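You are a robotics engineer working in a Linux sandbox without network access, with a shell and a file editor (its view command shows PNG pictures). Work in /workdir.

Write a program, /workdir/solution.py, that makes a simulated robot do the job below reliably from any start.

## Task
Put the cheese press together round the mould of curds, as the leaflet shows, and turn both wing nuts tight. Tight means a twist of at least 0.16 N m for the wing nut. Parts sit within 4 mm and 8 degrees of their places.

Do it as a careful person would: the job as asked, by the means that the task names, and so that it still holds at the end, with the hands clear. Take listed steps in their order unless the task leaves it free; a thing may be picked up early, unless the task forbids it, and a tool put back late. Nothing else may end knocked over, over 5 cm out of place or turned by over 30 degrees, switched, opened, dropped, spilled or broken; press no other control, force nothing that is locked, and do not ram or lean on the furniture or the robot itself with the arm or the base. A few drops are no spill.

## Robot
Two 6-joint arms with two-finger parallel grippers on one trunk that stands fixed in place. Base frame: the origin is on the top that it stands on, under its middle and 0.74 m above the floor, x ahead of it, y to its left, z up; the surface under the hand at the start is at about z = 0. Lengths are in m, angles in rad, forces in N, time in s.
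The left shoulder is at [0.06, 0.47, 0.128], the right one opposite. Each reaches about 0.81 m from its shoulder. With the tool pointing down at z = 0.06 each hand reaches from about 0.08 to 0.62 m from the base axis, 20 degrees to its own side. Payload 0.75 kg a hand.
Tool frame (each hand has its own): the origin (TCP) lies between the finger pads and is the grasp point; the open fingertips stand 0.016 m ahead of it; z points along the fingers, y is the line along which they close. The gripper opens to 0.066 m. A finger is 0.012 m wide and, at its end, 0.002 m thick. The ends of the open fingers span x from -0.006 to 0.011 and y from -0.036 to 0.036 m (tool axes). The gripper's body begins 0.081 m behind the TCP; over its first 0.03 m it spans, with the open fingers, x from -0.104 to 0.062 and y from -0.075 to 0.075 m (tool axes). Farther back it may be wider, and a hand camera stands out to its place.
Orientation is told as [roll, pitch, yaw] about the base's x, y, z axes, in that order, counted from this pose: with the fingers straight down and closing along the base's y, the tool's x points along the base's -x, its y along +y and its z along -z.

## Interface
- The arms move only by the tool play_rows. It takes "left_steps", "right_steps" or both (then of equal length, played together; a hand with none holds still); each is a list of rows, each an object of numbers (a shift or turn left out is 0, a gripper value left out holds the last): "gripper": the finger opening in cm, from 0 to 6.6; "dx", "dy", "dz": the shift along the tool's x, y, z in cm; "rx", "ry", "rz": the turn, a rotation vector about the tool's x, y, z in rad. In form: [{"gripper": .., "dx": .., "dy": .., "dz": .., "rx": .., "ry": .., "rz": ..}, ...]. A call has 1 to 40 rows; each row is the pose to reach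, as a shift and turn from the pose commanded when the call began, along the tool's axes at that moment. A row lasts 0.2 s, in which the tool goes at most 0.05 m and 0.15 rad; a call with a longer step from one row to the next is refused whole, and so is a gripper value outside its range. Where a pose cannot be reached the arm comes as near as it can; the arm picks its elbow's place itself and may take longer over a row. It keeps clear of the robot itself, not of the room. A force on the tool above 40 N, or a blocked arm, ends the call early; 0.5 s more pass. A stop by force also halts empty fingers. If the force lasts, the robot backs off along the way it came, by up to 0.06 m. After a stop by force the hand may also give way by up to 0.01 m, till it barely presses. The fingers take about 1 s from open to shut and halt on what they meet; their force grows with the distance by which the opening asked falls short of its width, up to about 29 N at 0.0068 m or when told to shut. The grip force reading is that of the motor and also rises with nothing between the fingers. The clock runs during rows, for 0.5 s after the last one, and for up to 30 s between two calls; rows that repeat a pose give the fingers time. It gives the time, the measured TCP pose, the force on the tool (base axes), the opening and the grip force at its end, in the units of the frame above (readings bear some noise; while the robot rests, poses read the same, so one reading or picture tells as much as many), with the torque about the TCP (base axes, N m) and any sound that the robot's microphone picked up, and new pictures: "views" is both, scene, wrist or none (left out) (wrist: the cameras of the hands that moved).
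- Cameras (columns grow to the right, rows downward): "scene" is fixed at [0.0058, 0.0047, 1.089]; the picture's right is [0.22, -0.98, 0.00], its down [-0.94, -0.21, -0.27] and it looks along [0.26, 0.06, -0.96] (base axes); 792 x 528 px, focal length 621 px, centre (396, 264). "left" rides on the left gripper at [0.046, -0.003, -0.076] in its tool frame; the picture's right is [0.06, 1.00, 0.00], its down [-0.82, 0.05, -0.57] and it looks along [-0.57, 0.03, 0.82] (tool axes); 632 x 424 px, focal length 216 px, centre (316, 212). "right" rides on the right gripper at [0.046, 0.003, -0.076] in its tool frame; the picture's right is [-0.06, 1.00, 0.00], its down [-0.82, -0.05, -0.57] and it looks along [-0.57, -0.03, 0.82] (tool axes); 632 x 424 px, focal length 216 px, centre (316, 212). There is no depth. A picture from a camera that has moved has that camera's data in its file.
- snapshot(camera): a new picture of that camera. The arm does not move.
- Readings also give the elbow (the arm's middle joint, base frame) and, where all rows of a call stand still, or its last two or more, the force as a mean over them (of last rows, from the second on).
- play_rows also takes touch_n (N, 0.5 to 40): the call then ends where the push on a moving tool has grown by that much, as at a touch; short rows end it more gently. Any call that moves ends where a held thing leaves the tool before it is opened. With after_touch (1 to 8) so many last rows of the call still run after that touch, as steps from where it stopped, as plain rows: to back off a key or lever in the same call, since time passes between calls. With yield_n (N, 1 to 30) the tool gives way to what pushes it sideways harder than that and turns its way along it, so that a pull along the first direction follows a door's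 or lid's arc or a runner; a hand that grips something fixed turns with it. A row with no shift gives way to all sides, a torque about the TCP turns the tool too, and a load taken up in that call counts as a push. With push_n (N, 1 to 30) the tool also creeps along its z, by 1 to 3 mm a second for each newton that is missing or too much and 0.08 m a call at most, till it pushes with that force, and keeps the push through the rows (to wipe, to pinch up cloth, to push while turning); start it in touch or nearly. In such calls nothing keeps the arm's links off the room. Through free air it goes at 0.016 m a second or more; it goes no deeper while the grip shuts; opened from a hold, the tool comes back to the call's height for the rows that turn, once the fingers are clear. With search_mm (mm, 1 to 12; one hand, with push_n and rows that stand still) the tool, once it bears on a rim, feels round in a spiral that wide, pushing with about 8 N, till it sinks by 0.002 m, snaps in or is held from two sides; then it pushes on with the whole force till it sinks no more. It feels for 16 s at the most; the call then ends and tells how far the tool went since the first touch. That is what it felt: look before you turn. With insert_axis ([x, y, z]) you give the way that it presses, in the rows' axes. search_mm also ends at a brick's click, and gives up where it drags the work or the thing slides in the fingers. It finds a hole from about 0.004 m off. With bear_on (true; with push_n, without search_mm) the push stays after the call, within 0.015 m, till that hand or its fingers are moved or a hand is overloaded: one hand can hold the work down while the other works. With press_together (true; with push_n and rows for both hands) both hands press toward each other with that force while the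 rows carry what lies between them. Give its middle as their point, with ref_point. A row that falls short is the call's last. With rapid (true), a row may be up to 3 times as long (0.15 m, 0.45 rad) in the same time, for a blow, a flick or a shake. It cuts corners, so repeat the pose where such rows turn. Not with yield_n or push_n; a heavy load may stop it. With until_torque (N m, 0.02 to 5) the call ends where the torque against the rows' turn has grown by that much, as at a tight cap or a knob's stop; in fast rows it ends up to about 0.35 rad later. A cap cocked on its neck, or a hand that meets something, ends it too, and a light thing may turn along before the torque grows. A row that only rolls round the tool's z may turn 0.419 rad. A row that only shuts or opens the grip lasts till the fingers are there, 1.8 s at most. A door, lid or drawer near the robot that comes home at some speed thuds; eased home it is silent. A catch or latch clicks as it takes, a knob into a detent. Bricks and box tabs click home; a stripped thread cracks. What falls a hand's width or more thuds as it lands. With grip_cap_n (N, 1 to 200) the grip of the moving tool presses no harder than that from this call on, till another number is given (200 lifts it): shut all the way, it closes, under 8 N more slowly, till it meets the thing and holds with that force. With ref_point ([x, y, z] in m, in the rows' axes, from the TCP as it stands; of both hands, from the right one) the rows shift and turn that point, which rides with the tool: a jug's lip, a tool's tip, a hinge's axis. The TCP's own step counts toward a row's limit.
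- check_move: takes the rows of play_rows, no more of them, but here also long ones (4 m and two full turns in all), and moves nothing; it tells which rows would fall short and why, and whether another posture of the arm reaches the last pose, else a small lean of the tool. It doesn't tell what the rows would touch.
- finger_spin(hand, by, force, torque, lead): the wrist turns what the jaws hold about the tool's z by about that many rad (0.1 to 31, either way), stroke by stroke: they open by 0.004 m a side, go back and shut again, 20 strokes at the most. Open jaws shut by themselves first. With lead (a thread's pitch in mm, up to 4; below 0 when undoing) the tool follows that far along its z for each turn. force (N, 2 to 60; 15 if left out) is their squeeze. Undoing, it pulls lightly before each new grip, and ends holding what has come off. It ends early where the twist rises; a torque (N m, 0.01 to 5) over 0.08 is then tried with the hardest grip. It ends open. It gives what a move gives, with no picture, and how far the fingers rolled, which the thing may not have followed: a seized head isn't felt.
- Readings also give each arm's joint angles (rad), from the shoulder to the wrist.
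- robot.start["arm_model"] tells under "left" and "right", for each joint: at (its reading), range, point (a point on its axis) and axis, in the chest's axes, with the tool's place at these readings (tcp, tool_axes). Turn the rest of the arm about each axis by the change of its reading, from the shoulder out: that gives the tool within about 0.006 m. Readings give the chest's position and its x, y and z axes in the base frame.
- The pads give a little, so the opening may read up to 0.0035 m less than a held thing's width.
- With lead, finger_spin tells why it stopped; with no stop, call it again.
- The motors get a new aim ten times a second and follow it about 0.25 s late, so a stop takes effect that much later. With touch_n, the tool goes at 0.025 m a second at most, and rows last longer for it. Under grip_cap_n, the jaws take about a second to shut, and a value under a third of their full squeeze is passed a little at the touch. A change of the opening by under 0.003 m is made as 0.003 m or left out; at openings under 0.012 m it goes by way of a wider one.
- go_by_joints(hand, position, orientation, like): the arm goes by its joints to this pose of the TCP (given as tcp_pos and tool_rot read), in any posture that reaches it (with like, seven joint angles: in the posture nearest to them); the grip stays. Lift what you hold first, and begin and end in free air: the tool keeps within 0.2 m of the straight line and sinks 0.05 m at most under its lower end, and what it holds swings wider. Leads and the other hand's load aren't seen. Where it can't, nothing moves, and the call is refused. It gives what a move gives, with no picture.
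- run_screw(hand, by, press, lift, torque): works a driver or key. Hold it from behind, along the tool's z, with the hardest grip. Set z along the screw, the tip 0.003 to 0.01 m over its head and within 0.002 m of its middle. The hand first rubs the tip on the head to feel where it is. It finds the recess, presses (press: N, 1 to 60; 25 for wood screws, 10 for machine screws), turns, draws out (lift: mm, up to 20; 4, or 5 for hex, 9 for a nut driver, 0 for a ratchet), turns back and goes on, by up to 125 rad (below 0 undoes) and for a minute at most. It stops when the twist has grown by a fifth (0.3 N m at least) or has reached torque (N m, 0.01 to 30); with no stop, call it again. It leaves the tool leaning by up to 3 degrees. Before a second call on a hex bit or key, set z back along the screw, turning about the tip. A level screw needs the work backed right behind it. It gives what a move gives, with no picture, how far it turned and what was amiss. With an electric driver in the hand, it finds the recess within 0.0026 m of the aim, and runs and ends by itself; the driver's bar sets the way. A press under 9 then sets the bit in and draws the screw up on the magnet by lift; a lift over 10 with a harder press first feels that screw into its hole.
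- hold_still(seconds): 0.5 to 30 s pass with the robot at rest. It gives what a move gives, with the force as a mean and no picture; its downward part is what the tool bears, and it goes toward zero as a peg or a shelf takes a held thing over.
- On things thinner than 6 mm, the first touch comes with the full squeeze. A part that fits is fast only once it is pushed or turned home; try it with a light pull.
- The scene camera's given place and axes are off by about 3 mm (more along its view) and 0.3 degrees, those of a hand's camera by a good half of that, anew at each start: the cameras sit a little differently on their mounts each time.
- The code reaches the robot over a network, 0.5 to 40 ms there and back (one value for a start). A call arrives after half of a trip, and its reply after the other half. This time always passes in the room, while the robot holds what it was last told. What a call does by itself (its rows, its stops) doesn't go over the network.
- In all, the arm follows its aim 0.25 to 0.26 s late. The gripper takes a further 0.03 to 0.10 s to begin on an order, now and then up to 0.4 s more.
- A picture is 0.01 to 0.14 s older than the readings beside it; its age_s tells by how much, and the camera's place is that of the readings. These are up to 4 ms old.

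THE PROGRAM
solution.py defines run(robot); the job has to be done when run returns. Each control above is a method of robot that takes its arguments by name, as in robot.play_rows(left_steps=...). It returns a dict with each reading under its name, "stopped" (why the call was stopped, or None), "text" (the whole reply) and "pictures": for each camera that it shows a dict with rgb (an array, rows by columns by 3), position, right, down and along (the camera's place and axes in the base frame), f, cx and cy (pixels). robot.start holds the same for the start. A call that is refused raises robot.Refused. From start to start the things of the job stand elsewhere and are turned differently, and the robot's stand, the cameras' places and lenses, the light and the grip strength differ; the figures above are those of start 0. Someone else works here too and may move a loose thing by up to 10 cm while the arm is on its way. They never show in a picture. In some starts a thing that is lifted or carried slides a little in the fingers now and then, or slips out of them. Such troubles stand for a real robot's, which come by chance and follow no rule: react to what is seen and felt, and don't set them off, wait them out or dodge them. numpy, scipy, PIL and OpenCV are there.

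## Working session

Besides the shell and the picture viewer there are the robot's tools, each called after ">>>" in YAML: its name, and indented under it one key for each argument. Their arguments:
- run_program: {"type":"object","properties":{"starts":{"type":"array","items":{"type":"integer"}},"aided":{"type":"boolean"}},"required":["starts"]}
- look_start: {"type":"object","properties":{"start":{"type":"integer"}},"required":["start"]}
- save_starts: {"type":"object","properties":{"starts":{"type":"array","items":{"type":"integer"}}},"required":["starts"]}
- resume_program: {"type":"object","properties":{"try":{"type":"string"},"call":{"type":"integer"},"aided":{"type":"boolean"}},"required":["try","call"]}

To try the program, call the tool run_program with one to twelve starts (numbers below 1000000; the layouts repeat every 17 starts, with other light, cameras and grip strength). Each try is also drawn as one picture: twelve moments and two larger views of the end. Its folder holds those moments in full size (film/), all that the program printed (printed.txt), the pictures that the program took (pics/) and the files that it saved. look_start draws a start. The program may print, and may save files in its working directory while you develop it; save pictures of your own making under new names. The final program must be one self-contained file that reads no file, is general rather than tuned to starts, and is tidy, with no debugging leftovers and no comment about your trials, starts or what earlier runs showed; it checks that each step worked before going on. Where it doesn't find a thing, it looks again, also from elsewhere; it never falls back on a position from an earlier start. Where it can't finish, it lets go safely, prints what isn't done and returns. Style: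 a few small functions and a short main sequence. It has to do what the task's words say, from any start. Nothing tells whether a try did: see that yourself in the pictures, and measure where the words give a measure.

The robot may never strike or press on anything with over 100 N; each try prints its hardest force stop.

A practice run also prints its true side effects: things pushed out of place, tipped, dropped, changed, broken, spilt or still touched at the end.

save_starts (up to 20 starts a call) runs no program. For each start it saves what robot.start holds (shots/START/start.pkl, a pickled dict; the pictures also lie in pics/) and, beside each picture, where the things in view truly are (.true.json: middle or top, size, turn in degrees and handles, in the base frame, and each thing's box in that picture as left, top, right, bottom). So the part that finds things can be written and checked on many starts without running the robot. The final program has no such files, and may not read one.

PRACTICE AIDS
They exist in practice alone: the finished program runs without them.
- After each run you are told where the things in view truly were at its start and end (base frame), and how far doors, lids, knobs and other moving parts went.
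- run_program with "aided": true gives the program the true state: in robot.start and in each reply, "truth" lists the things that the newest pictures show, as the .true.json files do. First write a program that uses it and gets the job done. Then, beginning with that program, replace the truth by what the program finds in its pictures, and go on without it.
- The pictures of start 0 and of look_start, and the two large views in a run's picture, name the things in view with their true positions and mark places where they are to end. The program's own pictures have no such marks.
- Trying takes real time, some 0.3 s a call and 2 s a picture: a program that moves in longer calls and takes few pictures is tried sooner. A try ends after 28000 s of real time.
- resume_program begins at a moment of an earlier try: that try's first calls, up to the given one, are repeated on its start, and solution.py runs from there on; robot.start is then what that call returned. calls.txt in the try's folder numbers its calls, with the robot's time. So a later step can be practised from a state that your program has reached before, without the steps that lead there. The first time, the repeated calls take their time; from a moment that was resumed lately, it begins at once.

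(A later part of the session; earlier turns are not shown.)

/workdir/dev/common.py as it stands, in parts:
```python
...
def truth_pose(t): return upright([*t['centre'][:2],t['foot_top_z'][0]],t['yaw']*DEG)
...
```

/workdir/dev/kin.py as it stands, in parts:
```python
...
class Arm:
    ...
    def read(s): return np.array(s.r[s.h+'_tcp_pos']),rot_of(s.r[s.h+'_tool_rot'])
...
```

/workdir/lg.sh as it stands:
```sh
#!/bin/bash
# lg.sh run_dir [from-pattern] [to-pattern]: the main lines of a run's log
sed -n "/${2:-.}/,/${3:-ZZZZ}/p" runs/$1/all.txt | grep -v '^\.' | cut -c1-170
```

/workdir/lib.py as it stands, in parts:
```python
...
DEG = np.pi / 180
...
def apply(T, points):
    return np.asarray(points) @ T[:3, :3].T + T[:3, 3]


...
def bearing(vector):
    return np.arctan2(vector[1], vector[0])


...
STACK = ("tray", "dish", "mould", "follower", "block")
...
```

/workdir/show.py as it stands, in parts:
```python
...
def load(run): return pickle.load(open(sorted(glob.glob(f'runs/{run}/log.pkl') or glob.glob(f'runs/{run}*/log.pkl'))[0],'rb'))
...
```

```bash
cd /workdir && ./lg.sh 037_start6 | head -150; ls runs/037_start6 | head -60 | tr '\n' ' '
```

```text
== get_ready call 6 cpu 1
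[0] scene tray [446. 148.] lean 0 score 0.29 off 4
[0] scene spring [544. 337.] lean 0 score 0.38 off 3
[0] scene spring [ 451. -237.] lean 0 score 0.27 off 5
== survey call 52 cpu 26
[0] scene tray [446. 144.] lean 0 score 0.37 off 0
[0] scene spring [542. 334.] lean 0 score 0.38 off 1
[0] scene spring [ 451. -241.] lean 0 score 0.33 off 2
[10] near gauge [406. 277.] lean 0 score 0.41 off 2
[21] near collar [ 122. -150.] lean 0 score 0.43 off 2
[23] near nut [  5. 120.] lean 90 score 0.47 off 0
== take_stock call 92 cpu 54
## tray left cost 2.5 pick [-12.  -4.  12.] put [50. -4. 12.] 
[29] pick tray: moved [0.77 0.33 0.74 0.   0.24 0.16] sup 0.67/0.36 n 269
SETBACK call 99 log 30: the tray does not lie as it did
== setback call 99 cpu 57
[30] near tray [447. 146.] lean 0 score 0.30 off 2
## tray left cost 2.5 pick [ 3. -4.  0.] put [66. -4.  0.] 
[32] pick tray: moved [-0.15 -0.78  0.81 -0.07 -0.16  0.18] sup 0.66/0.43 n 310
[33] pick tray: moved [-0.75  0.06 -1.04 -0.02 -0.09 -0.14] sup 0.70/0.48 n 282
[34] in hand tray: moved [-1.1   4.03  0.02 -0.39  0.49  0.56] sup 0.50/0.21 n 190
   believed [-0.3 -0.7 48.1 -0.1  1.1 45. ] true [ 0.1 -1.  46.  62.  -7. ]
   peck [0. 0.] left 1.4
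   believed [-1.  -0.1 30.8 -0.1 -0.1 45.3] true [ 0.  0. 30. 43. -7.]
== tray call 162 cpu 68
== fit_parts call 162 cpu 68
## dish left cost 2.8 pick [-33.   0.  12.] put [50.  0. 12.] 
[41] in hand dish: moved [-1.02  0.17 -0.96  0.68  0.11  2.01] sup 0.54/0.37 n 195
   believed [ 3.  -0.5 50.8 -0.9  1.7 89.9] true [ 3.   0.2 49.  74.  86. ]
   peck [0. 0.] left 1.0
   believed [  0.7  -0.4  32.8   0.4   0.2 -90. ] true [ 1.1 -0.9 33.  55.  86. ]
== dish call 222 cpu 79
== fit_parts call 222 cpu 79
## mould right cost 2.4 pick [51.  0. 22.] put [-4.  0. 22.] 
[48] in hand mould: moved [ 2.73 -2.35 -3.69  2.65 -1.52  2.65] sup 0.39/0.22 n 261
   believed [  0.2   3.1  61.4   2.6  -3.  -45.1] true [  1.9   1.1  56.  134.   45. ]
   peck [0. 0.] left 0.8
   believed [ -2.8  -1.4  37.9   1.   -0.5 -45.3] true [ -1.9  -2.1  38.  108.   45. ]
[51] in hand mould: moved [-4.1  -2.47 -2.15 -0.37  2.03  1.14] sup 0.58/0.45 n 263
   believed [  3.1   3.5  61.6  -0.6  -3.4 -45.1] true [  2.9   1.2  56.  135.   47. ]
   peck [0. 0.] left 2.0
   believed [ -1.   -2.3  39.1   0.1   0.2 -45. ] true [ -0.9  -2.   38.  108.   47. ]
== mould call 325 cpu 99
== fit_parts call 325 cpu 99
## follower right cost 2.8 pick [12.  0. 12.] put [-24.   0.  12.] 
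   believed [ -1.8  -1.1 118.1   0.5  -0.4  15.6] true [ -1.9  -2.1 118.  149.  -31. ]
   peck [0. 0.] left 0.3
   believed [ 0.  -1.1 86.   0.1 -2.3 15.5] true [  0.1  -2.   86.  116.  -30. ]
== follower call 390 cpu 109
== fit_parts call 390 cpu 109
## block right cost 2.9 pick [41.  0. 12.] put [-24.   0.  12.] 
[65] in hand block: moved [-1.2  -0.65 -1.25  0.28 -0.82  0.43] sup 0.60/0.43 n 246
[66] 3 views bas 0.87/0.85/1064 tra 0.71/0.63/322 dis 0.66/0.58/210 mou 0.76/0.74/713 fol 0.00/0.00/0 blo 0.59/0.50/407 moved [-1.71 -0.65 -1.28  0.41 -0.76  1.22]
   believed [  2.1  -0.4 123.2   0.5   0.3  74.7] true [  2.    0.1 124.  158.  -57. ]
   peck [0. 0.] left -1.4
   believed [ 0.8  0.7 98.  -0.  -0.5 74.8] true [  0.9   1.1  98.  132.  -56. ]
== block call 443 cpu 117
== fit_parts call 443 cpu 117
## bar right cost 5.0 pick [25.  0. 22.] put [-59.   0.  22.] 
   believed [  1.7   1.3 206.2  -0.2  -0.5   0.5] true [  2.   -0.9 207.  227.    1. ]
   peck [0. 0.] left 26.7
   peck [1.8 0. ] left -0.4
   believed [ -0.6  -0.7 131.8  -0.2  -0.1  -0.1] true [ -0.9  -1.1 132.  152.    0. ]
== bar call 538 cpu 129
== fit_parts call 538 cpu 129
[75] near gauge [405. 275.] lean 0 score 0.48 off 0
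## gauge left cost 3.5 pick [30.  0. 42.] put [-37.   0.  42.] 
   believed [  0.8  -1.9 161.5  -0.   -1.1   1.5] true [  0.1  -2.  162.  230.    1. ]
   peck [0. 0.] left -0.8
   believed [ -1.1   1.2 132.2   0.4  -0.6   0.4] true [ -1.1   0.9 132.  200.   -1. ]
== gauge call 600 cpu 138
== fit_parts call 600 cpu 138
## spring left cost 2.6 pick [-49.   0.  32.] put [ 0.  0. 32.] 
[89] 3 views bas 0.86/0.83/698 tra 0.70/0.56/240 dis 0.47/0.39/128 mou 0.83/0.78/359 fol 0.00/0.00/0 blo 0.61/0.24/48 bar 0.89/0.83/777 gau 0.90/0.86/110 spr 0.47/0.39/15
   believed [ 88.8  -0.9 208.7   0.3  -0.4   0.2] true [ 92.4  -6.2 212.  243.  -18. ]
   peck [0. 0.] left 42.1
   peck [1.8 0. ] left 41.8
   peck [0.9  1.56] left 42.0
   peck [-0.9   1.56] left 41.9
   peck [-1.8  0. ] left 41.8
   peck [-0.9  -1.56] left 41.6
   peck [ 0.9  -1.56] left 41.1
[91] 3 views bas 0.86/0.83/768 tra 0.82/0.77/320 dis 0.78/0.74/176 mou 0.84/0.76/381 fol 0.00/0.00/0 blo 0.68/0.39/50 bar 0.89/0.80/623 gau 0.87/0.84/116 spr 0.41/0.32/15
   believed [ 88.9  -0.7 210.6   0.9  -1.5   0.2] true [ 90.5  -6.3 215.  246.  -17. ]
   peck [0. 0.] left 42.9
   peck [1.8 0. ] left 42.9
   peck [0.9  1.56] left 42.9
   peck [-0.9   1.56] left 43.0
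   peck [-1.8  0. ] left 42.8
   peck [-0.9  -1.56] left 42.7
   peck [ 0.9  -1.56] left 42.9
   believed [ 86.2  -1.  207.7   1.2  -0.5   0.4] true [ 87.1  -0.4 208.  238.  -17. ]
   peck [0. 0.] left -0.5
   believed [ 88.    1.2 150.5  -0.1   0.    0.3] true [ 88.1  -0.4 152.  182.  -17. ]
== spring call 854 cpu 156
## spring right cost 3.1 pick [69.  0. 32.] put [-2.  0. 32.] 
   believed [-87.5   2.1 209.1  -0.4  -1.2 -59.9] true [-88.3   3.4 208.  238.  -77. ]
   peck [0. 0.] left -2.3
   believed [-88.   -0.6 152.3  -0.1   1.4 -59.7] true [-88.1   0.4 152.  182.  -78. ]
== spring call 922 cpu 166
== fit_parts call 922 cpu 166
## collar left cost 2.8 pick [-98.   0.  32.] put [ 0.  0. 32.] 
   believed [ 87.    2.6 210.9  -0.5   1.  -89.9] true [ 87.    1.6 210.  218.  -47. ]
   peck [0. 0.] left -1.0
   believed [ 87.5  -0.2 181.9   1.1   1.6 -89.5] true [ 87.1  -0.4 182.  190.  -46. ]
== collar call 987 cpu 176
## collar right cost 2.9 pick [89.  0. 32.] put [-3.  0. 32.] 
[116] 2 views bas 0.90/0.84/464 tra 0.85/0.82/85 dis 0.51/0.35/115 mou 0.83/0.68/197 fol 0.00/0.00/0 blo 0.35/0.08/16 bar 0.82/0.79/456 gau 0.95/0.90/86 spr 0.79/0.73/45 
   believed [-84.8   7.1 210.4  -0.8  -0.4  59.9] true [-85.4   4.5 212.  222.   29. ]
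   peck [0. 0.] left -0.5
   believed [-88.3  -0.5 182.1   1.2   0.4  59.8] true [-89.1  -0.7 182.  190.   29. ]
== collar call 1057 cpu 194
== fit_parts call 1057 cpu 194
## drag right 0.130 > -0.003 16 [60.31  0.   52.  ]
   hauled [ 1.61 -6.12  0.  ] [12.7  9.2  0.3]
   hauled [ 1.61 -6.12  0.  ] [12.7  9.2  0.3]
   hauled [ 1.61 -6.12  0.  ] [12.7  9.2  0.3]
   hauled [ 1.61 -6.12  0.  ] [12.7  9.2  0.3]
== slide_press call 1073 cpu 195
## nut left cost 10.1 pick [-75.  -0.  50.] put [-96.  27. -40.] RELAY
== nut call 1118 cpu 216
## nut right cost 2.9 pick [-6.  0.  0.] put [8. 0. 0.] 
   believed [-87.2  -0.9 207.8   0.1  -0.6 -89.3] true [-88.4  -2.  203.  227.  -90. ]
   peck [0. 0.] left 8.4 [8.1 9.9 5.8]
   rolled [ 2.8  3.9 -2.5] [ 0.1  -0.09  0.14]
   pull [ 0.21  0.17 -0.03] [-10.3  -8.2  -7.4]
   pull [ 0.04  0.1  -0.13] [ 5.1  5.1 -4.1]
== nut call 1186 cpu 235
## nut left cost 9.6 pick [-62.  -0.  50.] put [ 84. -27. -40.] RELAY
== nut call 1226 cpu 248
## nut right cost 2.8 pick [18.  0.  0.] put [2. 0. 0.] 
   believed [ 88.8  -3.4 204.6   0.8   0.4 -74.6] true [ 89.   -4.4 201.  226.  -75. ]
   peck [0. 0.] left 6.4 [-0.9  4.5 10.5]
   rolled [-8.6 -8.3  1.3] [ 0.09 -0.01  0.15]
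   pull [ 0.02  0.03 -0.11] [-6.9 -9.9 -7.9]
   pull [-0.71 -0.47  0.  ] [-0.7  1.3 -9.9]
== nut call 1291 cpu 257
== fit_parts call 1291 cpu 257
all.txt calls.txt film film.png log.pkl pics printed.txt solution.py state_1057.pkl state_1073.pkl state_1118.pkl state_1186.pkl state_1226.pkl state_1291.pkl state_162.pkl state_222.pkl state_325.pkl state_390.pkl state_443.pkl state_52.pkl state_538.pkl state_6.pkl state_600.pkl state_854.pkl state_92.pkl state_922.pkl state_987.pkl state_99.pkl 
```

```bash
cd /workdir && cat > stack.py <<'E'
import sys,pickle,numpy as np
exec(open('lib.py').read()); exec(open('dev/common.py').read())
for run in sys.argv[1:]:
    L=pickle.load(open('runs/%s/log.pkl'%run,'rb')); last=None; print(run)
    for i,e in enumerate(L):
        if e['tag']!='measure' or not e['truth']: continue
        tr=e['truth']; B=[t for n,t in tr if n=='base']
        if not B: continue
        B=truth_pose(B[0]); B[2,3]=0
        row={}
        for n,t in tr:
            if n in STACK+('bar',):
                p=apply(inv(B),t['centre'])[:2]*1e3
                if norm(p)<15: row[n]=p
        v=np.array([row.get(k,[np.nan]*2) for k in STACK+('bar',)])
        if last is None or np.nanmax(abs(np.nan_to_num(v-last)))>1.4 or e is [x for x in L if x['tag']=='measure'][-1]:
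            print(i,e['fits'][-1][0],(B[:2,3]*1e3).round(),round(bearing(B[:,0])/DEG),' '.join('%s(%.1f,%.1f)'%(k[:3],*row[k]) for k in STACK+('bar',) if k in row)); last=v
E
python stack.py 037_start6 037_start0 037_start12 037_start2 037_start4 037_start9 037_start11
```

```text
037_start6
35 tray [405. -42.] -3 tra(-0.1,1.0)
133 nut [ 370. -114.] -44 tra(0.7,-0.7) dis(0.0,1.4) mou(0.0,1.4) fol(0.0,1.4) blo(0.7,0.7) bar(0.7,0.7)
143 nut [ 370. -116.] -44 tra(1.4,-0.0) dis(0.7,2.1) mou(0.0,2.8) fol(0.0,2.8) blo(0.7,2.1) bar(0.0,1.4)
037_start0
32 tray [403.  64.] -2 tra(2.0,1.1)
68 bar [404.  63.] -3 tra(0.1,-1.0) dis(-0.0,0.0) mou(0.1,-1.0) fol(1.1,-1.9) blo(1.1,-1.9) bar(0.1,-1.0)
135 nut [333. 110.] 31 tra(0.3,-1.4) dis(1.2,-1.9) mou(1.2,-1.9) fol(2.1,-2.4) blo(1.5,-3.3) bar(0.0,-0.0)
037_start12
32 tray [415.  76.] 175 tra(1.1,-0.9)
33 tray [415.  76.] 175 tra(-1.1,0.9)
138 nut [296. 135.] 154 tra(-0.4,0.9) dis(-0.4,0.9) mou(-1.8,1.4) fol(-2.2,0.0) blo(-2.2,0.0) bar(0.0,0.0)
037_start2
35 tray [311. -83.] -89 tra(-0.0,-1.0)
135 nut [302. -25.] -87 tra(1.1,0.9) dis(1.0,-0.1) mou(1.0,-0.1) fol(2.0,0.9) blo(2.0,0.9) bar(1.1,0.9)
169 nut [302. -25.] -87 tra(1.0,-0.1) dis(1.0,-0.1) mou(1.0,-0.1) fol(2.0,-0.1) blo(2.0,0.9) bar(0.0,0.0)
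037_start4
36 tray [377.  32.] -89 tra(-2.0,0.0)
37 tray [377.  32.] -89 tra(1.0,-0.0)
138 nut [340.  10.] -108 tra(-0.3,1.0) dis(0.3,-1.0) mou(0.0,0.0) fol(-1.0,-0.3) blo(-1.0,-0.3) bar(-0.3,1.0)
037_start9
31 tray [436. -62.] 12 tra(-1.7,1.4)
32 tray [436. -62.] 12 tra(0.0,0.0)
140 nut [ 288. -141.] 28 tra(0.4,-1.4) dis(0.9,-0.5) mou(1.4,0.4) fol(1.4,0.4) blo(0.9,-0.5) bar(1.4,0.4)
037_start11
38 tray [423. -28.] 40 tra(-1.4,-0.1)
39 tray [423. -28.] 40 tra(0.1,-1.4)
46 dish [423. -28.] 40 tra(-0.1,1.4) dis(-0.1,1.4)
53 mould [423. -28.] 40 tra(-0.1,1.4) dis(1.4,0.1) mou(1.4,0.1)
60 follower [423. -28.] 40 tra(-0.1,1.4) dis(0.0,0.0) mou(0.0,0.0) fol(-0.8,0.6)
85 gauge [423. -28.] 40 tra(-0.1,1.4) dis(0.8,-0.6) mou(-0.6,-0.8) fol(0.1,-1.4) blo(0.8,-0.6) bar(0.0,0.0)
144 nut [353.  16.] 82 tra(-0.1,1.0) dis(1.0,0.1) mou(1.1,-0.9) fol(1.3,-1.8) blo(1.3,-1.8) bar(1.1,-0.9)
```

```bash
cd /workdir && cat > stack.py <<'E'
import sys,pickle,numpy as np
exec(open('lib.py').read()); exec(open('dev/common.py').read())
for run in sys.argv[1:]:
    L=pickle.load(open('runs/%s/log.pkl'%run,'rb')); last=None; print(run)
    for i,e in enumerate(L):
        if e['tag']!='measure' or not e['truth']: continue
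        tr=e['truth']; B=[t for n,t in tr if n=='base']
        if not B: continue
        B=truth_pose(B[0]); B[2,3]=0
        row={}
        for n,t in tr:
            if n in STACK+('bar',):
                p=(t['centre']-B[:3,3])[:2]*1e3
                if norm(p)<15: row[n]=p
        Bf=e['fits'][0][2]
        seen={k:(T-Bf)[:2,3]*1e3 for k,_,T in e['fits'] if k in ('tray','mould')}
        print(i,e['fits'][-1][0][:3],(B[:2,3]*1e3).round(),round(bearing(B[:,0])/DEG),' '.join('%s(%.0f,%.0f)'%(k[:1],*row[k]) for k in STACK+('bar',) if k in row),'| seen',' '.join('(%.1f,%.1f)'%tuple(v) for v in seen.values()))
E
python stack.py 037_start6 037_start0 037_start12
```

```text
037_start6
35 tra [405. -42.] -3 t(0,1) | seen (0.3,0.7)
36 tra [405. -42.] -3 t(0,0) | seen (1.0,0.1)
42 dis [405. -42.] -3 t(0,0) d(-3,0) | seen (1.1,0.4)
43 dis [405. -42.] -3 t(0,0) d(-1,1) | seen (0.8,-0.0)
49 mou [405. -42.] -3 t(0,0) d(-1,0) m(-2,-1) | seen (1.1,-0.8) (-0.3,-3.1)
50 mou [405. -42.] -3 t(1,0) d(1,2) m(2,2) | seen (0.9,0.1) (2.9,1.2)
52 mou [405. -42.] -3 t(0,0) d(-2,-2) m(-3,-1) | seen (0.4,-0.6) (-3.3,-3.4)
53 mou [405. -42.] -3 t(0,0) d(1,2) m(1,2) | seen (0.6,-0.2) (1.1,2.2)
59 fol [405. -42.] -3 t(0,0) d(1,2) m(1,2) f(2,2) | seen (0.6,-0.5) (0.9,2.4)
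60 fol [405. -42.] -3 t(0,0) d(0,2) m(-1,1) f(0,2) | seen (0.8,-0.1) (-0.2,1.2)
66 blo [405. -42.] -3 t(0,0) d(0,2) m(-1,1) f(0,2) b(-2,0) | seen (0.6,-0.2) (-0.4,0.4)
67 blo [405. -42.] -3 t(0,0) d(0,1) m(-1,1) f(-1,0) b(-1,-1) | seen (0.6,-0.1) (-0.7,0.5)
73 bar [405. -42.] -3 t(0,0) d(0,1) m(-1,1) f(-1,0) b(-1,-1) b(-2,1) | seen (0.6,-0.9) (-0.5,-0.4)
74 bar [404. -41.] -3 t(1,0) d(1,1) m(0,1) f(0,0) b(0,0) b(1,1) | seen (0.6,0.1) (0.6,0.7)
80 gau [404. -41.] -3 t(1,0) d(1,1) m(0,1) f(0,0) b(0,0) b(1,1) | seen (0.8,-0.3) (-0.4,0.2)
81 gau [404. -41.] -3 t(1,0) d(1,1) m(0,1) f(0,0) b(0,-1) b(1,-1) | seen (0.3,0.2) (0.6,-1.3)
89 spr [404. -41.] -3 t(1,0) d(1,1) m(0,1) f(0,0) b(0,-1) b(1,-1) | seen (0.8,-0.6) (0.6,0.3)
91 spr [404. -41.] -3 t(1,0) d(1,1) m(0,1) f(0,0) b(0,-1) b(1,-1) | seen (0.6,-0.3) (0.1,0.7)
93 spr [404. -41.] -3 t(1,0) d(1,1) m(0,1) f(0,0) b(0,-1) b(1,-1) | seen (0.7,-0.2) (0.3,0.6)
94 spr [404. -41.] -3 t(1,0) d(1,1) m(0,1) f(0,0) b(0,-1) b(1,-1) | seen (1.0,-0.6) (0.5,0.9)
100 spr [404. -41.] -3 t(1,0) d(1,1) m(0,1) f(0,0) b(0,-1) b(1,-1) | seen (0.9,-0.5) (0.7,-0.4)
101 spr [404. -41.] -3 t(1,0) d(0,1) m(0,1) f(-1,0) b(0,-1) b(0,0) | seen (0.5,-0.6) (-0.8,1.7)
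109 col [404. -41.] -3 t(1,0) d(0,1) m(0,1) f(-1,0) b(0,-1) b(0,0) | seen (0.7,-0.1) (0.6,0.8)
110 col [404. -41.] -3 t(1,0) d(0,1) m(0,1) f(-1,0) b(0,-1) b(0,0) | seen (0.9,-0.2) (1.2,1.2)
116 col [404. -41.] -3 t(1,0) d(0,1) m(0,1) f(-1,0) b(0,-1) b(0,0) | seen (0.4,-0.5) (-0.0,-0.5)
118 col [404. -41.] -3 t(1,0) d(0,1) m(0,1) f(-1,0) b(0,-1) b(0,0) | seen (0.6,-0.5) (-0.7,-0.6)
119 col [404. -41.] -3 t(1,0) d(1,1) m(0,1) f(-1,0) b(0,0) b(0,0) | seen (0.5,-0.2) (-0.4,0.5)
133 nut [ 370. -114.] -44 t(0,-1) d(1,1) m(1,1) f(1,1) b(1,0) b(1,0) | seen (0.6,-0.3) (2.1,1.4)
143 nut [ 370. -116.] -44 t(1,-1) d(2,1) m(2,2) f(2,2) b(2,1) b(1,1) | seen (0.5,-1.2) (1.6,1.1)
037_start0
32 tra [403.  64.] -2 t(2,1) | seen (1.3,1.1)
33 tra [403.  64.] -2 t(1,0) | seen (0.5,-0.1)
39 dis [403.  64.] -2 t(1,0) d(-1,0) | seen (0.6,0.1)
40 dis [403.  64.] -2 t(1,0) d(1,0) | seen (0.5,-0.1)
46 mou [403.  64.] -2 t(1,0) d(0,-1) m(3,0) | seen (0.6,-0.2) (4.0,-0.4)
47 mou [403.  64.] -2 t(1,0) d(1,1) m(2,2) | seen (0.6,0.1) (1.5,2.0)
53 fol [403.  64.] -2 t(1,0) d(1,1) m(2,2) f(2,2) | seen (0.6,-0.1) (1.5,1.8)
54 fol [403.  64.] -2 t(1,0) d(1,1) m(1,0) f(2,0) | seen (0.3,-0.3) (0.8,0.3)
60 blo [403.  64.] -2 t(1,0) d(1,1) m(1,0) f(2,0) b(3,5) | seen (0.2,0.1) (0.5,0.0)
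61 blo [403.  64.] -2 t(1,0) d(1,1) m(1,0) f(2,-1) b(2,-1) | seen (0.9,0.4) (0.2,-0.1)
67 bar [403.  64.] -2 t(1,0) d(1,1) m(1,0) f(2,-1) b(2,-1) b(-1,-1) | seen (0.9,0.1) (0.9,0.6)
68 bar [404.  63.] -3 t(0,-1) d(0,0) m(0,-1) f(1,-2) b(1,-2) b(0,-1) | seen (0.4,-0.6) (0.5,-2.7)
78 gau [404.  63.] -3 t(0,-1) d(0,0) m(0,-1) f(1,-2) b(1,-2) b(0,-1) | seen (0.8,-0.2) (1.0,-0.6)
79 gau [404.  63.] -3 t(0,-1) d(0,0) m(0,-1) f(1,-2) b(1,-2) b(0,-1) | seen (0.7,-0.8) (1.0,-1.9)
87 spr [404.  63.] -3 t(0,-1) d(0,0) m(0,-1) f(1,-2) b(1,-2) b(0,-1) | seen (1.0,-0.9) (1.5,-1.2)
88 spr [404.  63.] -3 t(0,-1) d(0,0) m(0,-1) f(1,-2) b(1,-2) b(0,-1) | seen (0.4,-0.7) (1.2,-1.5)
94 spr [404.  63.] -3 t(0,-1) d(0,0) m(0,-1) f(1,-2) b(1,-2) b(0,-1) | seen (0.9,0.1) (0.8,-1.0)
95 spr [404.  63.] -3 t(0,-1) d(0,0) m(0,-1) f(1,-2) b(1,-2) b(0,-1) | seen (0.5,-0.0) (0.7,-1.3)
103 col [404.  63.] -3 t(0,-1) d(0,0) m(0,-1) f(1,-2) b(1,-2) b(0,-1) | seen (1.0,-1.0) (1.0,-1.0)
104 col [404.  63.] -3 t(0,-1) d(0,0) m(0,-1) f(1,-2) b(1,-2) b(0,-1) | seen (1.1,-1.0) (0.7,-1.2)
110 col [404.  63.] -3 t(0,-1) d(0,0) m(0,-1) f(1,-2) b(1,-2) b(0,-1) | seen (0.1,-0.5) (0.8,-1.8)
111 col [404.  63.] -3 t(0,-1) d(0,0) m(0,-1) f(1,-2) b(1,-2) b(-1,-1) | seen (0.6,0.5) (1.2,-0.6)
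125 nut [334. 110.] 31 t(1,0) d(1,-1) m(2,-1) f(3,-1) b(3,-2) b(0,-1) | seen (0.8,-0.4) (2.4,-0.8)
135 nut [333. 110.] 31 t(1,-1) d(2,-1) m(2,-1) f(3,-1) b(3,-2) b(0,0) | seen (0.7,-0.7) (2.3,-1.5)
037_start12
32 tra [415.  76.] 175 t(-1,1) | seen (-1.8,0.4)
33 tra [415.  76.] 175 t(1,-1) | seen (0.3,-0.9)
39 dis [415.  76.] 175 t(1,-1) d(1,0) | seen (0.4,-0.9)
40 dis [415.  76.] 175 t(1,-1) d(1,-1) | seen (0.3,-0.8)
46 mou [415.  76.] 175 t(1,-1) d(1,-1) m(1,-2) | seen (0.5,-1.0) (1.9,-1.6)
47 mou [415.  76.] 175 t(1,-1) d(0,-1) m(1,-1) | seen (0.1,-1.3) (0.5,-1.5)
53 fol [415.  76.] 175 t(1,-1) d(0,-1) m(1,-1) f(0,-4) | seen (0.3,-0.9) (0.2,-0.6)
54 fol [415.  76.] 175 t(1,-1) d(0,-1) m(1,-1) f(1,0) | seen (0.0,-1.2) (0.2,-1.2)
63 blo [415.  76.] 175 t(1,-1) d(0,-1) m(1,-1) f(1,0) b(0,-2) | seen (-0.0,-1.3) (0.4,-1.5)
64 blo [415.  76.] 175 t(1,-1) d(1,0) m(1,0) f(2,0) b(2,1) | seen (0.0,-0.8) (0.7,-0.7)
72 bar [415.  76.] 175 t(1,-1) d(1,0) m(1,0) f(2,0) b(2,1) b(-2,-1) | seen (0.4,-0.5) (0.3,-2.8)
73 bar [415.  76.] 175 t(1,-1) d(1,0) m(1,-1) f(2,0) b(3,1) b(1,0) | seen (0.2,-0.2) (0.9,0.5)
79 gau [415.  76.] 175 t(1,-1) d(1,0) m(1,-1) f(2,0) b(3,1) b(1,0) | seen (0.7,-0.8) (1.1,-0.2)
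80 gau [415.  76.] 175 t(1,-1) d(1,0) m(2,-1) f(2,0) b(3,0) b(1,0) | seen (0.4,-0.8) (1.1,-1.0)
88 spr [415.  76.] 175 t(1,-1) d(1,0) m(2,-1) f(2,0) b(3,0) b(1,0) | seen (0.3,-1.2) (1.7,-1.0)
89 spr [415.  76.] 175 t(1,-1) d(1,0) m(2,-1) f(2,0) b(3,0) b(1,0) | seen (0.4,-1.3) (1.2,-1.0)
95 spr [415.  76.] 175 t(1,-1) d(1,0) m(2,-1) f(2,0) b(3,0) b(1,0) | seen (0.2,-0.5) (1.4,-1.0)
96 spr [415.  76.] 175 t(1,-1) d(1,0) m(2,-1) f(2,0) b(3,0) b(1,0) | seen (0.3,-0.6) (1.2,-0.1)
104 col [415.  76.] 175 t(1,-1) d(1,0) m(2,-1) f(2,0) b(3,0) b(1,0) | seen (0.3,-1.1) (1.0,-0.3)
105 col [416.  76.] 175 t(0,-1) d(0,0) m(1,-1) f(1,0) b(2,0) b(0,0) | seen (0.7,-1.0) (1.4,-0.8)
113 col [416.  76.] 175 t(0,-1) d(0,0) m(1,-1) f(1,0) b(2,0) b(0,0) | seen (-0.0,-0.5) (1.2,-1.1)
114 col [416.  76.] 175 t(0,-1) d(0,0) m(0,-1) f(1,0) b(1,0) b(-1,0) | seen (0.3,-0.0) (0.6,-0.8)
128 nut [296. 135.] 154 t(0,-1) d(0,-1) m(1,-2) f(1,-2) b(2,-1) b(0,-1) | seen (0.7,-2.0) (1.0,-2.6)
138 nut [296. 135.] 154 t(0,-1) d(0,-1) m(1,-2) f(2,-1) b(2,-1) b(0,0) | seen (0.0,-1.2) (1.4,-2.2)
```

```bash
cd /workdir && cat show.py; grep -n "spring" runs/037_start6/all.txt | sed -n 5,40p | cut -c1-260; python show.py 037_start6 3 88 89 90 91
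```

```text
from dbg import *
import sys
def view_of(e):
    v=View(dict(f=e['f'],cx=e['centre'][0]+.5,cy=e['centre'][1]+.5,rgb=cv2.imdecode(e['image'],1)),e['camera'],table=e['table'])
    v.front=[([Solid(c/MM,col,h) for c,col,h in sh],T) for sh,T in e['front']]
    return v
def load(run): return pickle.load(open(sorted(glob.glob(f'runs/{run}/log.pkl') or glob.glob(f'runs/{run}*/log.pkl'))[0],'rb'))
def draw(v,things,others,z=1,box=None):
    box=box or (0,0,*v.size); im=np.array(crop(v.image.astype(np.uint8),box,z))
    for i,(s,T) in enumerate(things):
        col=(255,0,255) if i==len(things)-1 else [(255,255,0),(0,255,255),(255,128,0)][i%3]
        for u in Outline(v,s,T,others+things[:i]+things[i+1:]).pixels:
            x,y=np.round((u+.5-box[:2])*z-.5).astype(int); cv2.circle(im,(int(x),int(y)),1 if z>1.5 else 0,col,-1)
    return im
def grid(ims,cols,name='v/s.png'):
    h=max(i.shape[0] for i in ims); w=max(i.shape[1] for i in ims)
    ims=[cv2.copyMakeBorder(i,0,h-i.shape[0],0,w-i.shape[1],cv2.BORDER_CONSTANT) for i in ims]
    while len(ims)%cols: ims.append(0*ims[0])
    cv2.imwrite(name,np.vstack([np.hstack(ims[i:i+cols]) for i in range(0,len(ims),cols)])[...,::-1])
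if __name__=='__main__':
    # show.py run cols 12 13z80 ...   (zN: crop of N px half-size round the last fit)
    L=load(sys.argv[1]); ims=[]
    for a in sys.argv[3:]:
        i,_,half=a.partition('z'); i,_,only=i.partition('.'); e=L[int(i)]
        for j,ve in enumerate(e['views']):
            if only and str(j) not in only: continue
            v=view_of(ve); things=[(SHAPES[k],T) for k,G,T in e['fits']]; oth=[(SHAPES[k],T) for k,T in e['others']]
            if half:
                h=int(half); c=v.project(apply(things[-1][1],np.vstack([s.corners for s in things[-1][0]]).mean(0)))[0].clip(h,v.size-h).astype(int)
                im=draw(v,things,oth,210/h,(c[0]-h,c[1]-h,c[0]+h,c[1]+h))
            else: im=draw(v,things,oth)
            cv2.putText(im,'%s.%d %s'%(i,j,e['fits'][-1][0]),(4,16),0,.55,(255,255,0),2); ims.append(im)
    grid(ims,int(sys.argv[2]))
45:.[14] near spring [544. 336.] lean 0 score 0.74 off 2
46:.[15] pick spring: moved [ 0.08  0.11 -0.33  0.22 -0.38  0.17] sup 0.97/0.93 n 60
47:.[16] near spring [ 449. -241.] lean 0 score 0.77 off 1
48:.[17] pick spring: moved [-0.12  0.06  0.96  0.11  0.39 -4.57] sup 1.00/0.99 n 47
448:.[82] near spring [544. 336.] lean 0 score 0.78 off 2
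449:.[83] pick spring: moved [-0.07  0.03 -0.55  0.3  -0.27 -0.38] sup 0.99/0.95 n 67
450:.[84] near spring [ 450. -239.] lean 0 score 0.87 off 3
451:.[85] pick spring: moved [-0.09 -0.7  -0.86  0.06 -0.29 -4.35] sup 1.00/1.00 n 44
452:## spring left cost 2.6 pick [-49.   0.  32.] put [ 0.  0. 32.] 
453:.[86] pick spring: moved [ 0.92 -3.43 -1.38  0.01  0.45  4.2 ] sup 0.96/0.93 n 79
454:.[87] pick spring: moved [-0.52  1.29 -0.61  0.88 -0.15  4.32] sup 0.89/0.82 n 87
466:.[88] in hand spring: moved [ 2.14 -3.83 -4.37 -2.48 -1.63 -3.79] sup 0.73/0.71 n 65
540:.[90] in hand spring: moved [-0.25 -0.19 -0.36 -1.02  0.63 -4.05] sup 0.70/0.64 n 65
600:.[92] in hand spring: moved [-2.04  3.82  4.26  4.77  2.18  2.25] sup 0.81/0.71 n 68
634:== spring call 854 cpu 156
636:.[95] near spring [ 450. -241.] lean 0 score 0.75 off 2
637:.[96] pick spring: moved [-0.18  0.05  1.41  0.23 -0.08 -1.92] sup 0.97/0.92 n 59
638:## spring right cost 3.1 pick [69.  0. 32.] put [-2.  0. 32.] 
639:.[97] pick spring: moved [-0.36  0.31 -0.77 -0.45 -0.15 -2.75] sup 0.99/0.98 n 80
640:.[98] pick spring: moved [-1.08 -0.96 -2.11 -0.08  0.07  3.41] sup 0.94/0.92 n 86
651:.[99] in hand spring: moved [ 0.23  0.41  0.15 -0.82  0.82 -1.31] sup 0.97/0.93 n 65
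691:== spring call 922 cpu 166
```

View /workdir/v/s.png

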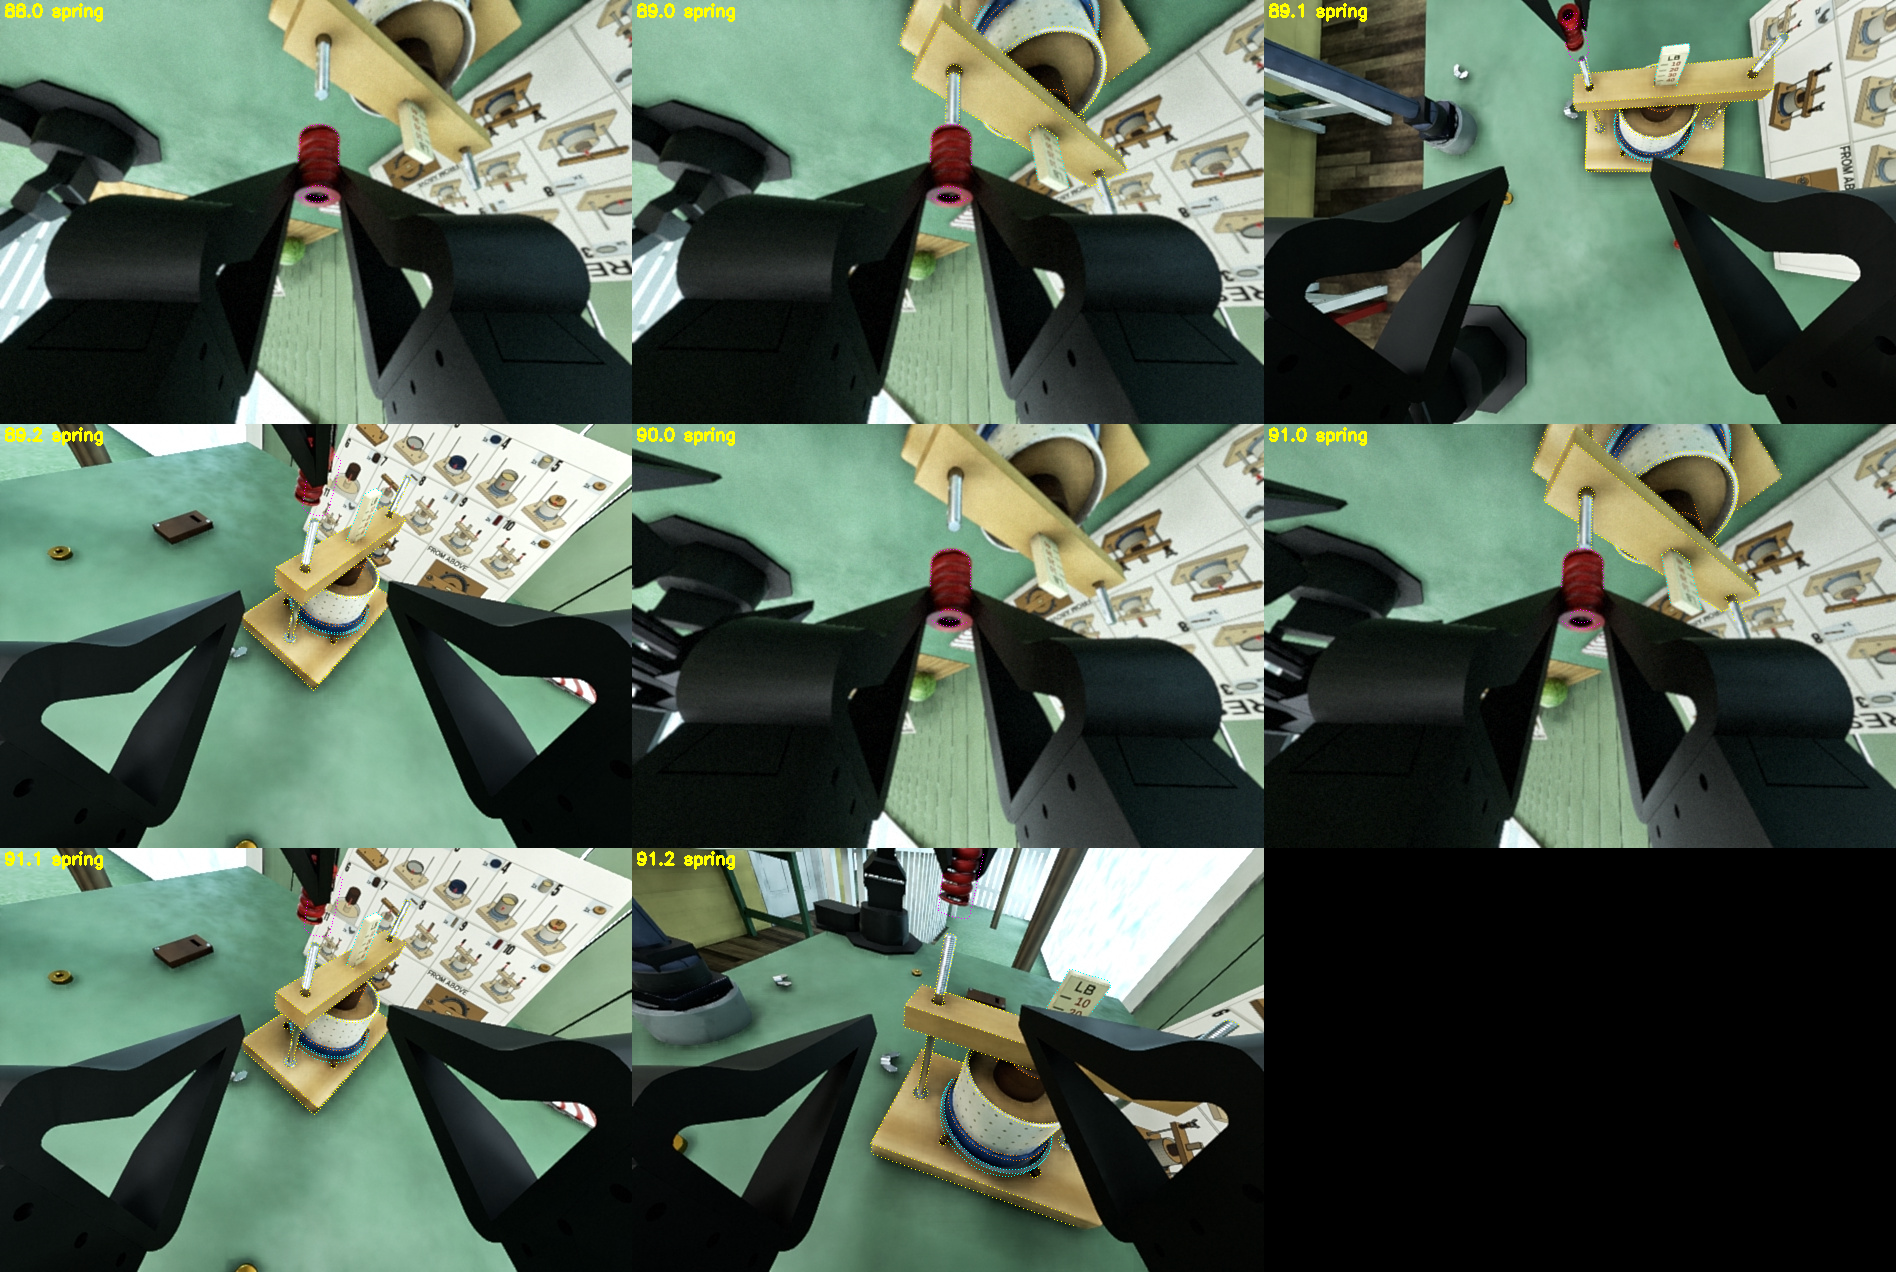

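```bash
cd /workdir && cat > pecks.py <<'E'
import sys,re,numpy as np
for run in sys.argv[1:]:
    out=[];kind=None;n=0;idx=0
    for l in open('runs/%s/all.txt'%run):
        if l.startswith('## '): kind=l.split()[1]
        m=re.match(r'\.?\[(\d+)\] \d views.* (\d\.\d\d)/(\d\.\d\d)/\d+ moved',l)
        if m: idx,sup=m[1],m[2]
        m=re.match(r'   believed \[(.*)\] true \[(.*)\]',l)
        if m:
            b,t=(np.array(x.split(),float) for x in m.groups()); e=np.hypot(*(b-t[[0,1,2,0,0,0]])[:2])
            if e>2.6 or float(sup)<.55: out.append('%s[%s] sup %s err %.1f'%(kind,idx,sup,e))
        if l.startswith('   peck'): n+=1
        if l.startswith('== '):
            if n>1: out.append('%s pecks %d'%(kind,n))
            n=0
        if l.startswith('SETBACK'): out.append(l.strip()[8:])
    print(run,'; '.join(out))
E
python pecks.py 037_start{0,2,4,6,9,11,12,15}
```

```text
037_start0 bar[67] sup 0.92 err 3.4; bar pecks 2; collar[103] sup 0.67 err 2.7
037_start2 call 270 log 55: the follower does not lie as it did; gauge pecks 2; call 1008 log 140: the fingers do not get round the nut; call 1036 log 144: the fingers do not get round the nut; call 1064 log 148: the fingers do not get round the nut; call 1092 log 152: the fingers do not get round the nut; call 1154 log 160: the nut is not in the fingers as it should be
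037_start4 call 335 log 62: the block does not lie as it did
037_start6 call 99 log 30: the tray does not lie as it did; mould[49] sup 0.90 err 2.6; mould pecks 2; bar pecks 2; spring[89] sup 0.47 err 6.4; spring[91] sup 0.41 err 5.8; spring pecks 15; collar[118] sup 0.71 err 2.7
037_start9 dish pecks 2; spring pecks 3; collar pecks 2; call 1025 log 131: the fingers do not get round the nut
037_start11 call 117 log 33: the tray does not lie as it did; call 378 log 65: the right arm was stopped in row 1 (right hand): the held thing left the tool; the commanded pose is now the measured one; bar pecks 2
037_start12 call 347 log 58: the block does not lie as it did; spring pecks 3; nut pecks 2
037_start15 
```

```bash
cd /workdir && sed -n '/== slide_press/,$p' runs/037_start2/all.txt | grep -v "near nut\|press in\|lookout\|scene" | cut -c1-130 | sed -n 45,150p
```

```text
.gap 0.0097 0.0103
.   sink [  0.65  -2.   -12.07] pressed 1.2 [-0.6  2.9  2.7]
.   sink [  1.31   0.15 -10.28] pressed 1.2 [-0.9  1.3  3.9]
.   sink [ 0.2  -1.65 -7.82] pressed 1.2 [ 0.2 -0.6  3.6]
.   sink [-0.29 -1.85 -4.49] pressed 1.2 [0.4 5.  3.3]
.   sink [-0.29 -1.24 -3.3 ] pressed 1.2 [-1.   4.6  9.5]
.   sink [-0.39 -1.16 -3.25] pressed 1.2 [-2.7  6.3  9.9]
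.   sink [-0.45 -1.22 -3.16] pressed 2.4 [-3.7  6.7 13.4]
.   sink [-0.56 -1.07 -3.  ] pressed 3.6 [-3.7  6.2 12.6]
== nut call 922 cpu 222
.[129] pick nut: moved [ 0.35 -0.37  4.63 13.69 -5.36 -1.21] sup 0.98/0.95 n 76
.[131] pick nut: moved [ 0.02 -0.23  1.97 -0.2   0.14  0.  ] sup 0.87/0.68 n 76
## nut left cost 2.5 pick [20.  0.  0.] put [3. 0. 0.] 
.[132] pick nut: moved [-0.98  0.47  2.38 -0.37  0.03 -0.11] sup 0.84/0.65 n 100
.[133] pick nut: moved [ 0.78 -1.08 -0.54 -0.34  0.37  0.15] sup 0.73/0.50 n 103
.   settle 2 [ 0.35 -0.7   0.13]
.   sink [  0.95  -2.21 -14.21] pressed 1.8 [ 0.4 -1.3  3.6]
.   sink [  0.44  -0.77 -10.66] pressed 1.8 [-2.1  6.1  1.6]
.   sink [-0.07  0.3  -8.87] pressed 1.8 [ 0.2 -2.4  3.9]
.   sink [ 0.28 -0.58 -5.41] pressed 1.8 [ 0.  -1.   3.8]
.   sink [ 0.25 -0.33 -3.29] pressed 1.8 [ 0.4 -1.3  3.5]
.   sink [-0.08  0.17  0.12] pressed 1.8 [-0.6 -2.2  3.8]
.   settle 0 [-0.08  0.17  0.12]
.at grasp [-0.08  0.17  0.12  0.06 -0.03 -0.03]
.gap 0.0153 0.0154
.gap 0.0153 0.0154
.[134] in hand nut: moved [-0.74  0.31  3.55  0.61  1.51  0.14] sup 0.82/0.74 n 102
.   settle 2 [ 0.5  -0.2  -0.17]
.[135] 3 views bas 0.88/0.80/645 tra 0.88/0.82/335 dis 0.70/0.64/193 mou 0.81/0.70/404 fol 0.00/0.00/0 blo 0.48/0.30/37 bar 0.78/0
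   believed [-87.2  -1.9 207.2   2.8  -0.6  30.3] true [-86.1  -0.5 205.  229.   30. ]
.   settle 3 [-0.19  0.31  0.4 ]
.   sink [-0.08  0.2  -8.36] pressed 0.6 [  7.6 -12.3   4.6]
.   sink [-0.13  0.11 -7.77] pressed 0.6 [  7.9 -13.6   4.6]
.   sink [-0.18  0.25 -7.67] pressed 0.6 [  9.5 -14.6   5.9]
.   sink [ 0.04  0.55 -7.5 ] pressed 1.2 [-0.5  1.9  1.3]
.   sink [-0.12  0.65 -7.4 ] pressed 1.8 [-3.7  6.2 -0.6]
.   sink [-0.21  0.25 -7.59] pressed 2.4 [  7.9 -12.2   5.2]
.   sink [-0.23  0.29 -7.54] pressed 3.0 [  8.5 -13.9   5.3]
.   sink [-0.1   0.12 -7.5 ] pressed 3.6 [  9.9 -15.8   6. ]
.   sink [-0.19  0.28 -7.48] pressed 4.2 [-4.   4.5  1.3]
.   sink [-0.28  0.41 -7.37] pressed 4.8 [-4.6  6.5 -0.2]
.   sink [-0.17  0.2  -7.59] pressed 5.4 [  6.4 -10.5  11.2]
   peck [0. 0.] left 7.6 [  6.4 -10.5  11.2]
   rolled [  5.1 -10.4   7.6] [ 0.11 -0.01  0.15]
   pull [ 0.02 -0.11 -0.03] [ -8.7  12.9 -10.6]
   pull [-0.71  0.19  0.08] [ -3.4   4.9 -15.8]
.gap 0.0155 0.0154
== nut call 985 cpu 240
.[137] pick nut: moved [ 0.01  0.01 -0.34 -0.14 -0.09  0.02] sup 0.97/0.94 n 66
## nut right cost 10.0 pick [115.  -0. -42.] put [60. 27. 48.] RELAY
.[138] pick nut: moved [ 0.59 -0.79 -1.25  0.21  0.03 -0.87] sup 0.87/0.78 n 72
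.[139] pick nut: moved [-0.    0.   -2.    0.35 -0.33  0.71] sup 0.91/0.86 n 84
.   settle 9 [ 0.39 -0.18 -5.74]
.   sink [  0.62  -0.17 -26.62] pressed 1.8 [ 1.7  5.1 -2.5]
.   sink [  0.62  -0.17 -26.62] pressed 3.6 [ 1.7  5.1 -2.7]
.   sink [  0.62  -0.17 -26.62] pressed 5.4 [ 2.   4.8 -3.3]
SETBACK call 1008 log 140: the fingers do not get round the nut
== setback call 1008 cpu 253
.[141] pick nut: moved [ 0.2   0.16  0.08  0.22 -0.07 -0.02] sup 0.98/0.97 n 64
## nut right cost 10.2 pick [-64.  -0.  50.] put [ 44. -27. -40.] RELAY
.[142] pick nut: moved [ 0.5  -1.33 -0.22  0.05 -0.09  1.29] sup 0.72/0.69 n 113
.[143] pick nut: moved [-0.24  0.86  0.34  0.31 -0.29  0.25] sup 0.74/0.68 n 114
.   settle 9 [ -1.74  -0.93 -12.37]
.   sink [ -1.23   0.21 -39.29] pressed 1.8 [ 2.3  1.2 -5.1]
.   sink [ -0.34   1.73 -45.14] pressed 3.6 [ 0.  -1.6 -5.8]
.   sink [ -0.09   1.71 -50.89] pressed 5.4 [ 0.7 -1.8 -4.1]
SETBACK call 1036 log 144: the fingers do not get round the nut
== setback call 1036 cpu 266
.[145] pick nut: moved [-0.24 -1.04  0.75 13.72 -5.51 -3.56] sup 0.94/0.90 n 59
## nut right cost 11.6 pick [111.  -0. -42.] put [51. 27. 48.] RELAY
.[146] pick nut: moved [ 1.46  0.3  -1.03  0.03 -0.2   4.06] sup 0.85/0.79 n 77
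.[147] pick nut: moved [ 0.04 -0.12 -1.82  0.48 -0.29 -0.12] sup 0.85/0.80 n 80
.   settle 9 [ 0.55  0.16 -6.75]
.   sink [  0.76   0.8  -28.12] pressed 1.8 [ 3.2  3.3 -4.2]
.   sink [  0.65   0.78 -29.49] pressed 3.6 [ 4.   4.5 -4.2]
.   sink [  1.01   1.5  -31.11] pressed 5.4 [ 3.4  2.1 -4.4]
SETBACK call 1064 log 148: the fingers do not get round the nut
== setback call 1064 cpu 280
.[149] pick nut: moved [-0.07  0.03 -2.91  0.02 -0.    0.04] sup 0.87/0.75 n 82
## nut right cost 12.6 pick [-65.   0.  50.] put [ 67. -27. -40.] RELAY
.[150] pick nut: moved [ 1.28 -1.09 -0.38  0.05 -0.04  1.84] sup 0.73/0.70 n 113
.[151] pick nut: moved [ 0.47  0.01 -0.33  0.05 -0.01  0.06] sup 0.76/0.64 n 112
.   settle 9 [ -1.47  -2.67 -12.46]
.   sink [ -0.19  -0.1  -39.22] pressed 1.8 [ 1.1  1.  -4.9]
.   sink [  0.27   1.08 -44.28] pressed 3.6 [ 1.3 -0.5 -6. ]
.   sink [  0.15   0.43 -49.11] pressed 5.4 [ 0.8 -1.7 -5.6]
SETBACK call 1092 log 152: the fingers do not get round the nut
== setback call 1092 cpu 295
.[153] pick nut: moved [-0.    0.01 -2.97 -0.05 -0.09  0.03] sup 0.96/0.95 n 66
## nut right cost 15.8 pick [-0. -0.  0.] put [36. -0. -0.] RELAY
.[154] pick nut: moved [  0.45   0.85   1.29 -14.09   4.63  -0.83] sup 0.80/0.71 n 59
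.[155] pick nut: moved [  0.55  -0.5    0.13 -14.18   4.94  -1.25] sup 0.74/0.64 n 71
.   settle 1 [ 0.16  0.69 -1.06]
.   sink [  1.14   0.56 -19.01] pressed 1.8 [ 1.1 -1.8  3.2]
.   sink [  1.04   0.23 -15.45] pressed 1.8 [ 0.7 -1.9  4. ]
.   sink [ -0.05   0.27 -11.92] pressed 1.8 [0.5 0.7 3.4]
.   sink [-0.12  0.36 -9.33] pressed 1.8 [ 1.7 -2.1  4.7]
.   sink [ 0.05 -0.66 -6.11] pressed 1.8 [ 0.8 -2.   3.7]
.   sink [ 0.64 -0.47 -3.47] pressed 1.8 [-2.9  1.8 11. ]
.   sink [ 0.62 -0.47 -3.43] pressed 1.8 [-11.4   0.1  26.3]
.   settle 1 [ 0.31 -0.24 -0.17]
.at grasp [ 0.31 -0.24 -0.6  -0.16  0.12  0.39]
.gap 0.0099 0.0103
.gap 0.0099 0.0103
.   sink [  0.72  -0.09 -11.2 ] pressed 1.2 [-7.5 -4.7  0.3]
.   sink [ 0.63  0.34 -9.04] pressed 1.2 [0.3 0.9 3. ]
```

```bash
cd /workdir && python show.py 037_start2 4 137z50 138z50 139z70 143z70 147z70 151z70 155z70 159z70
```

```text
(no output)
```

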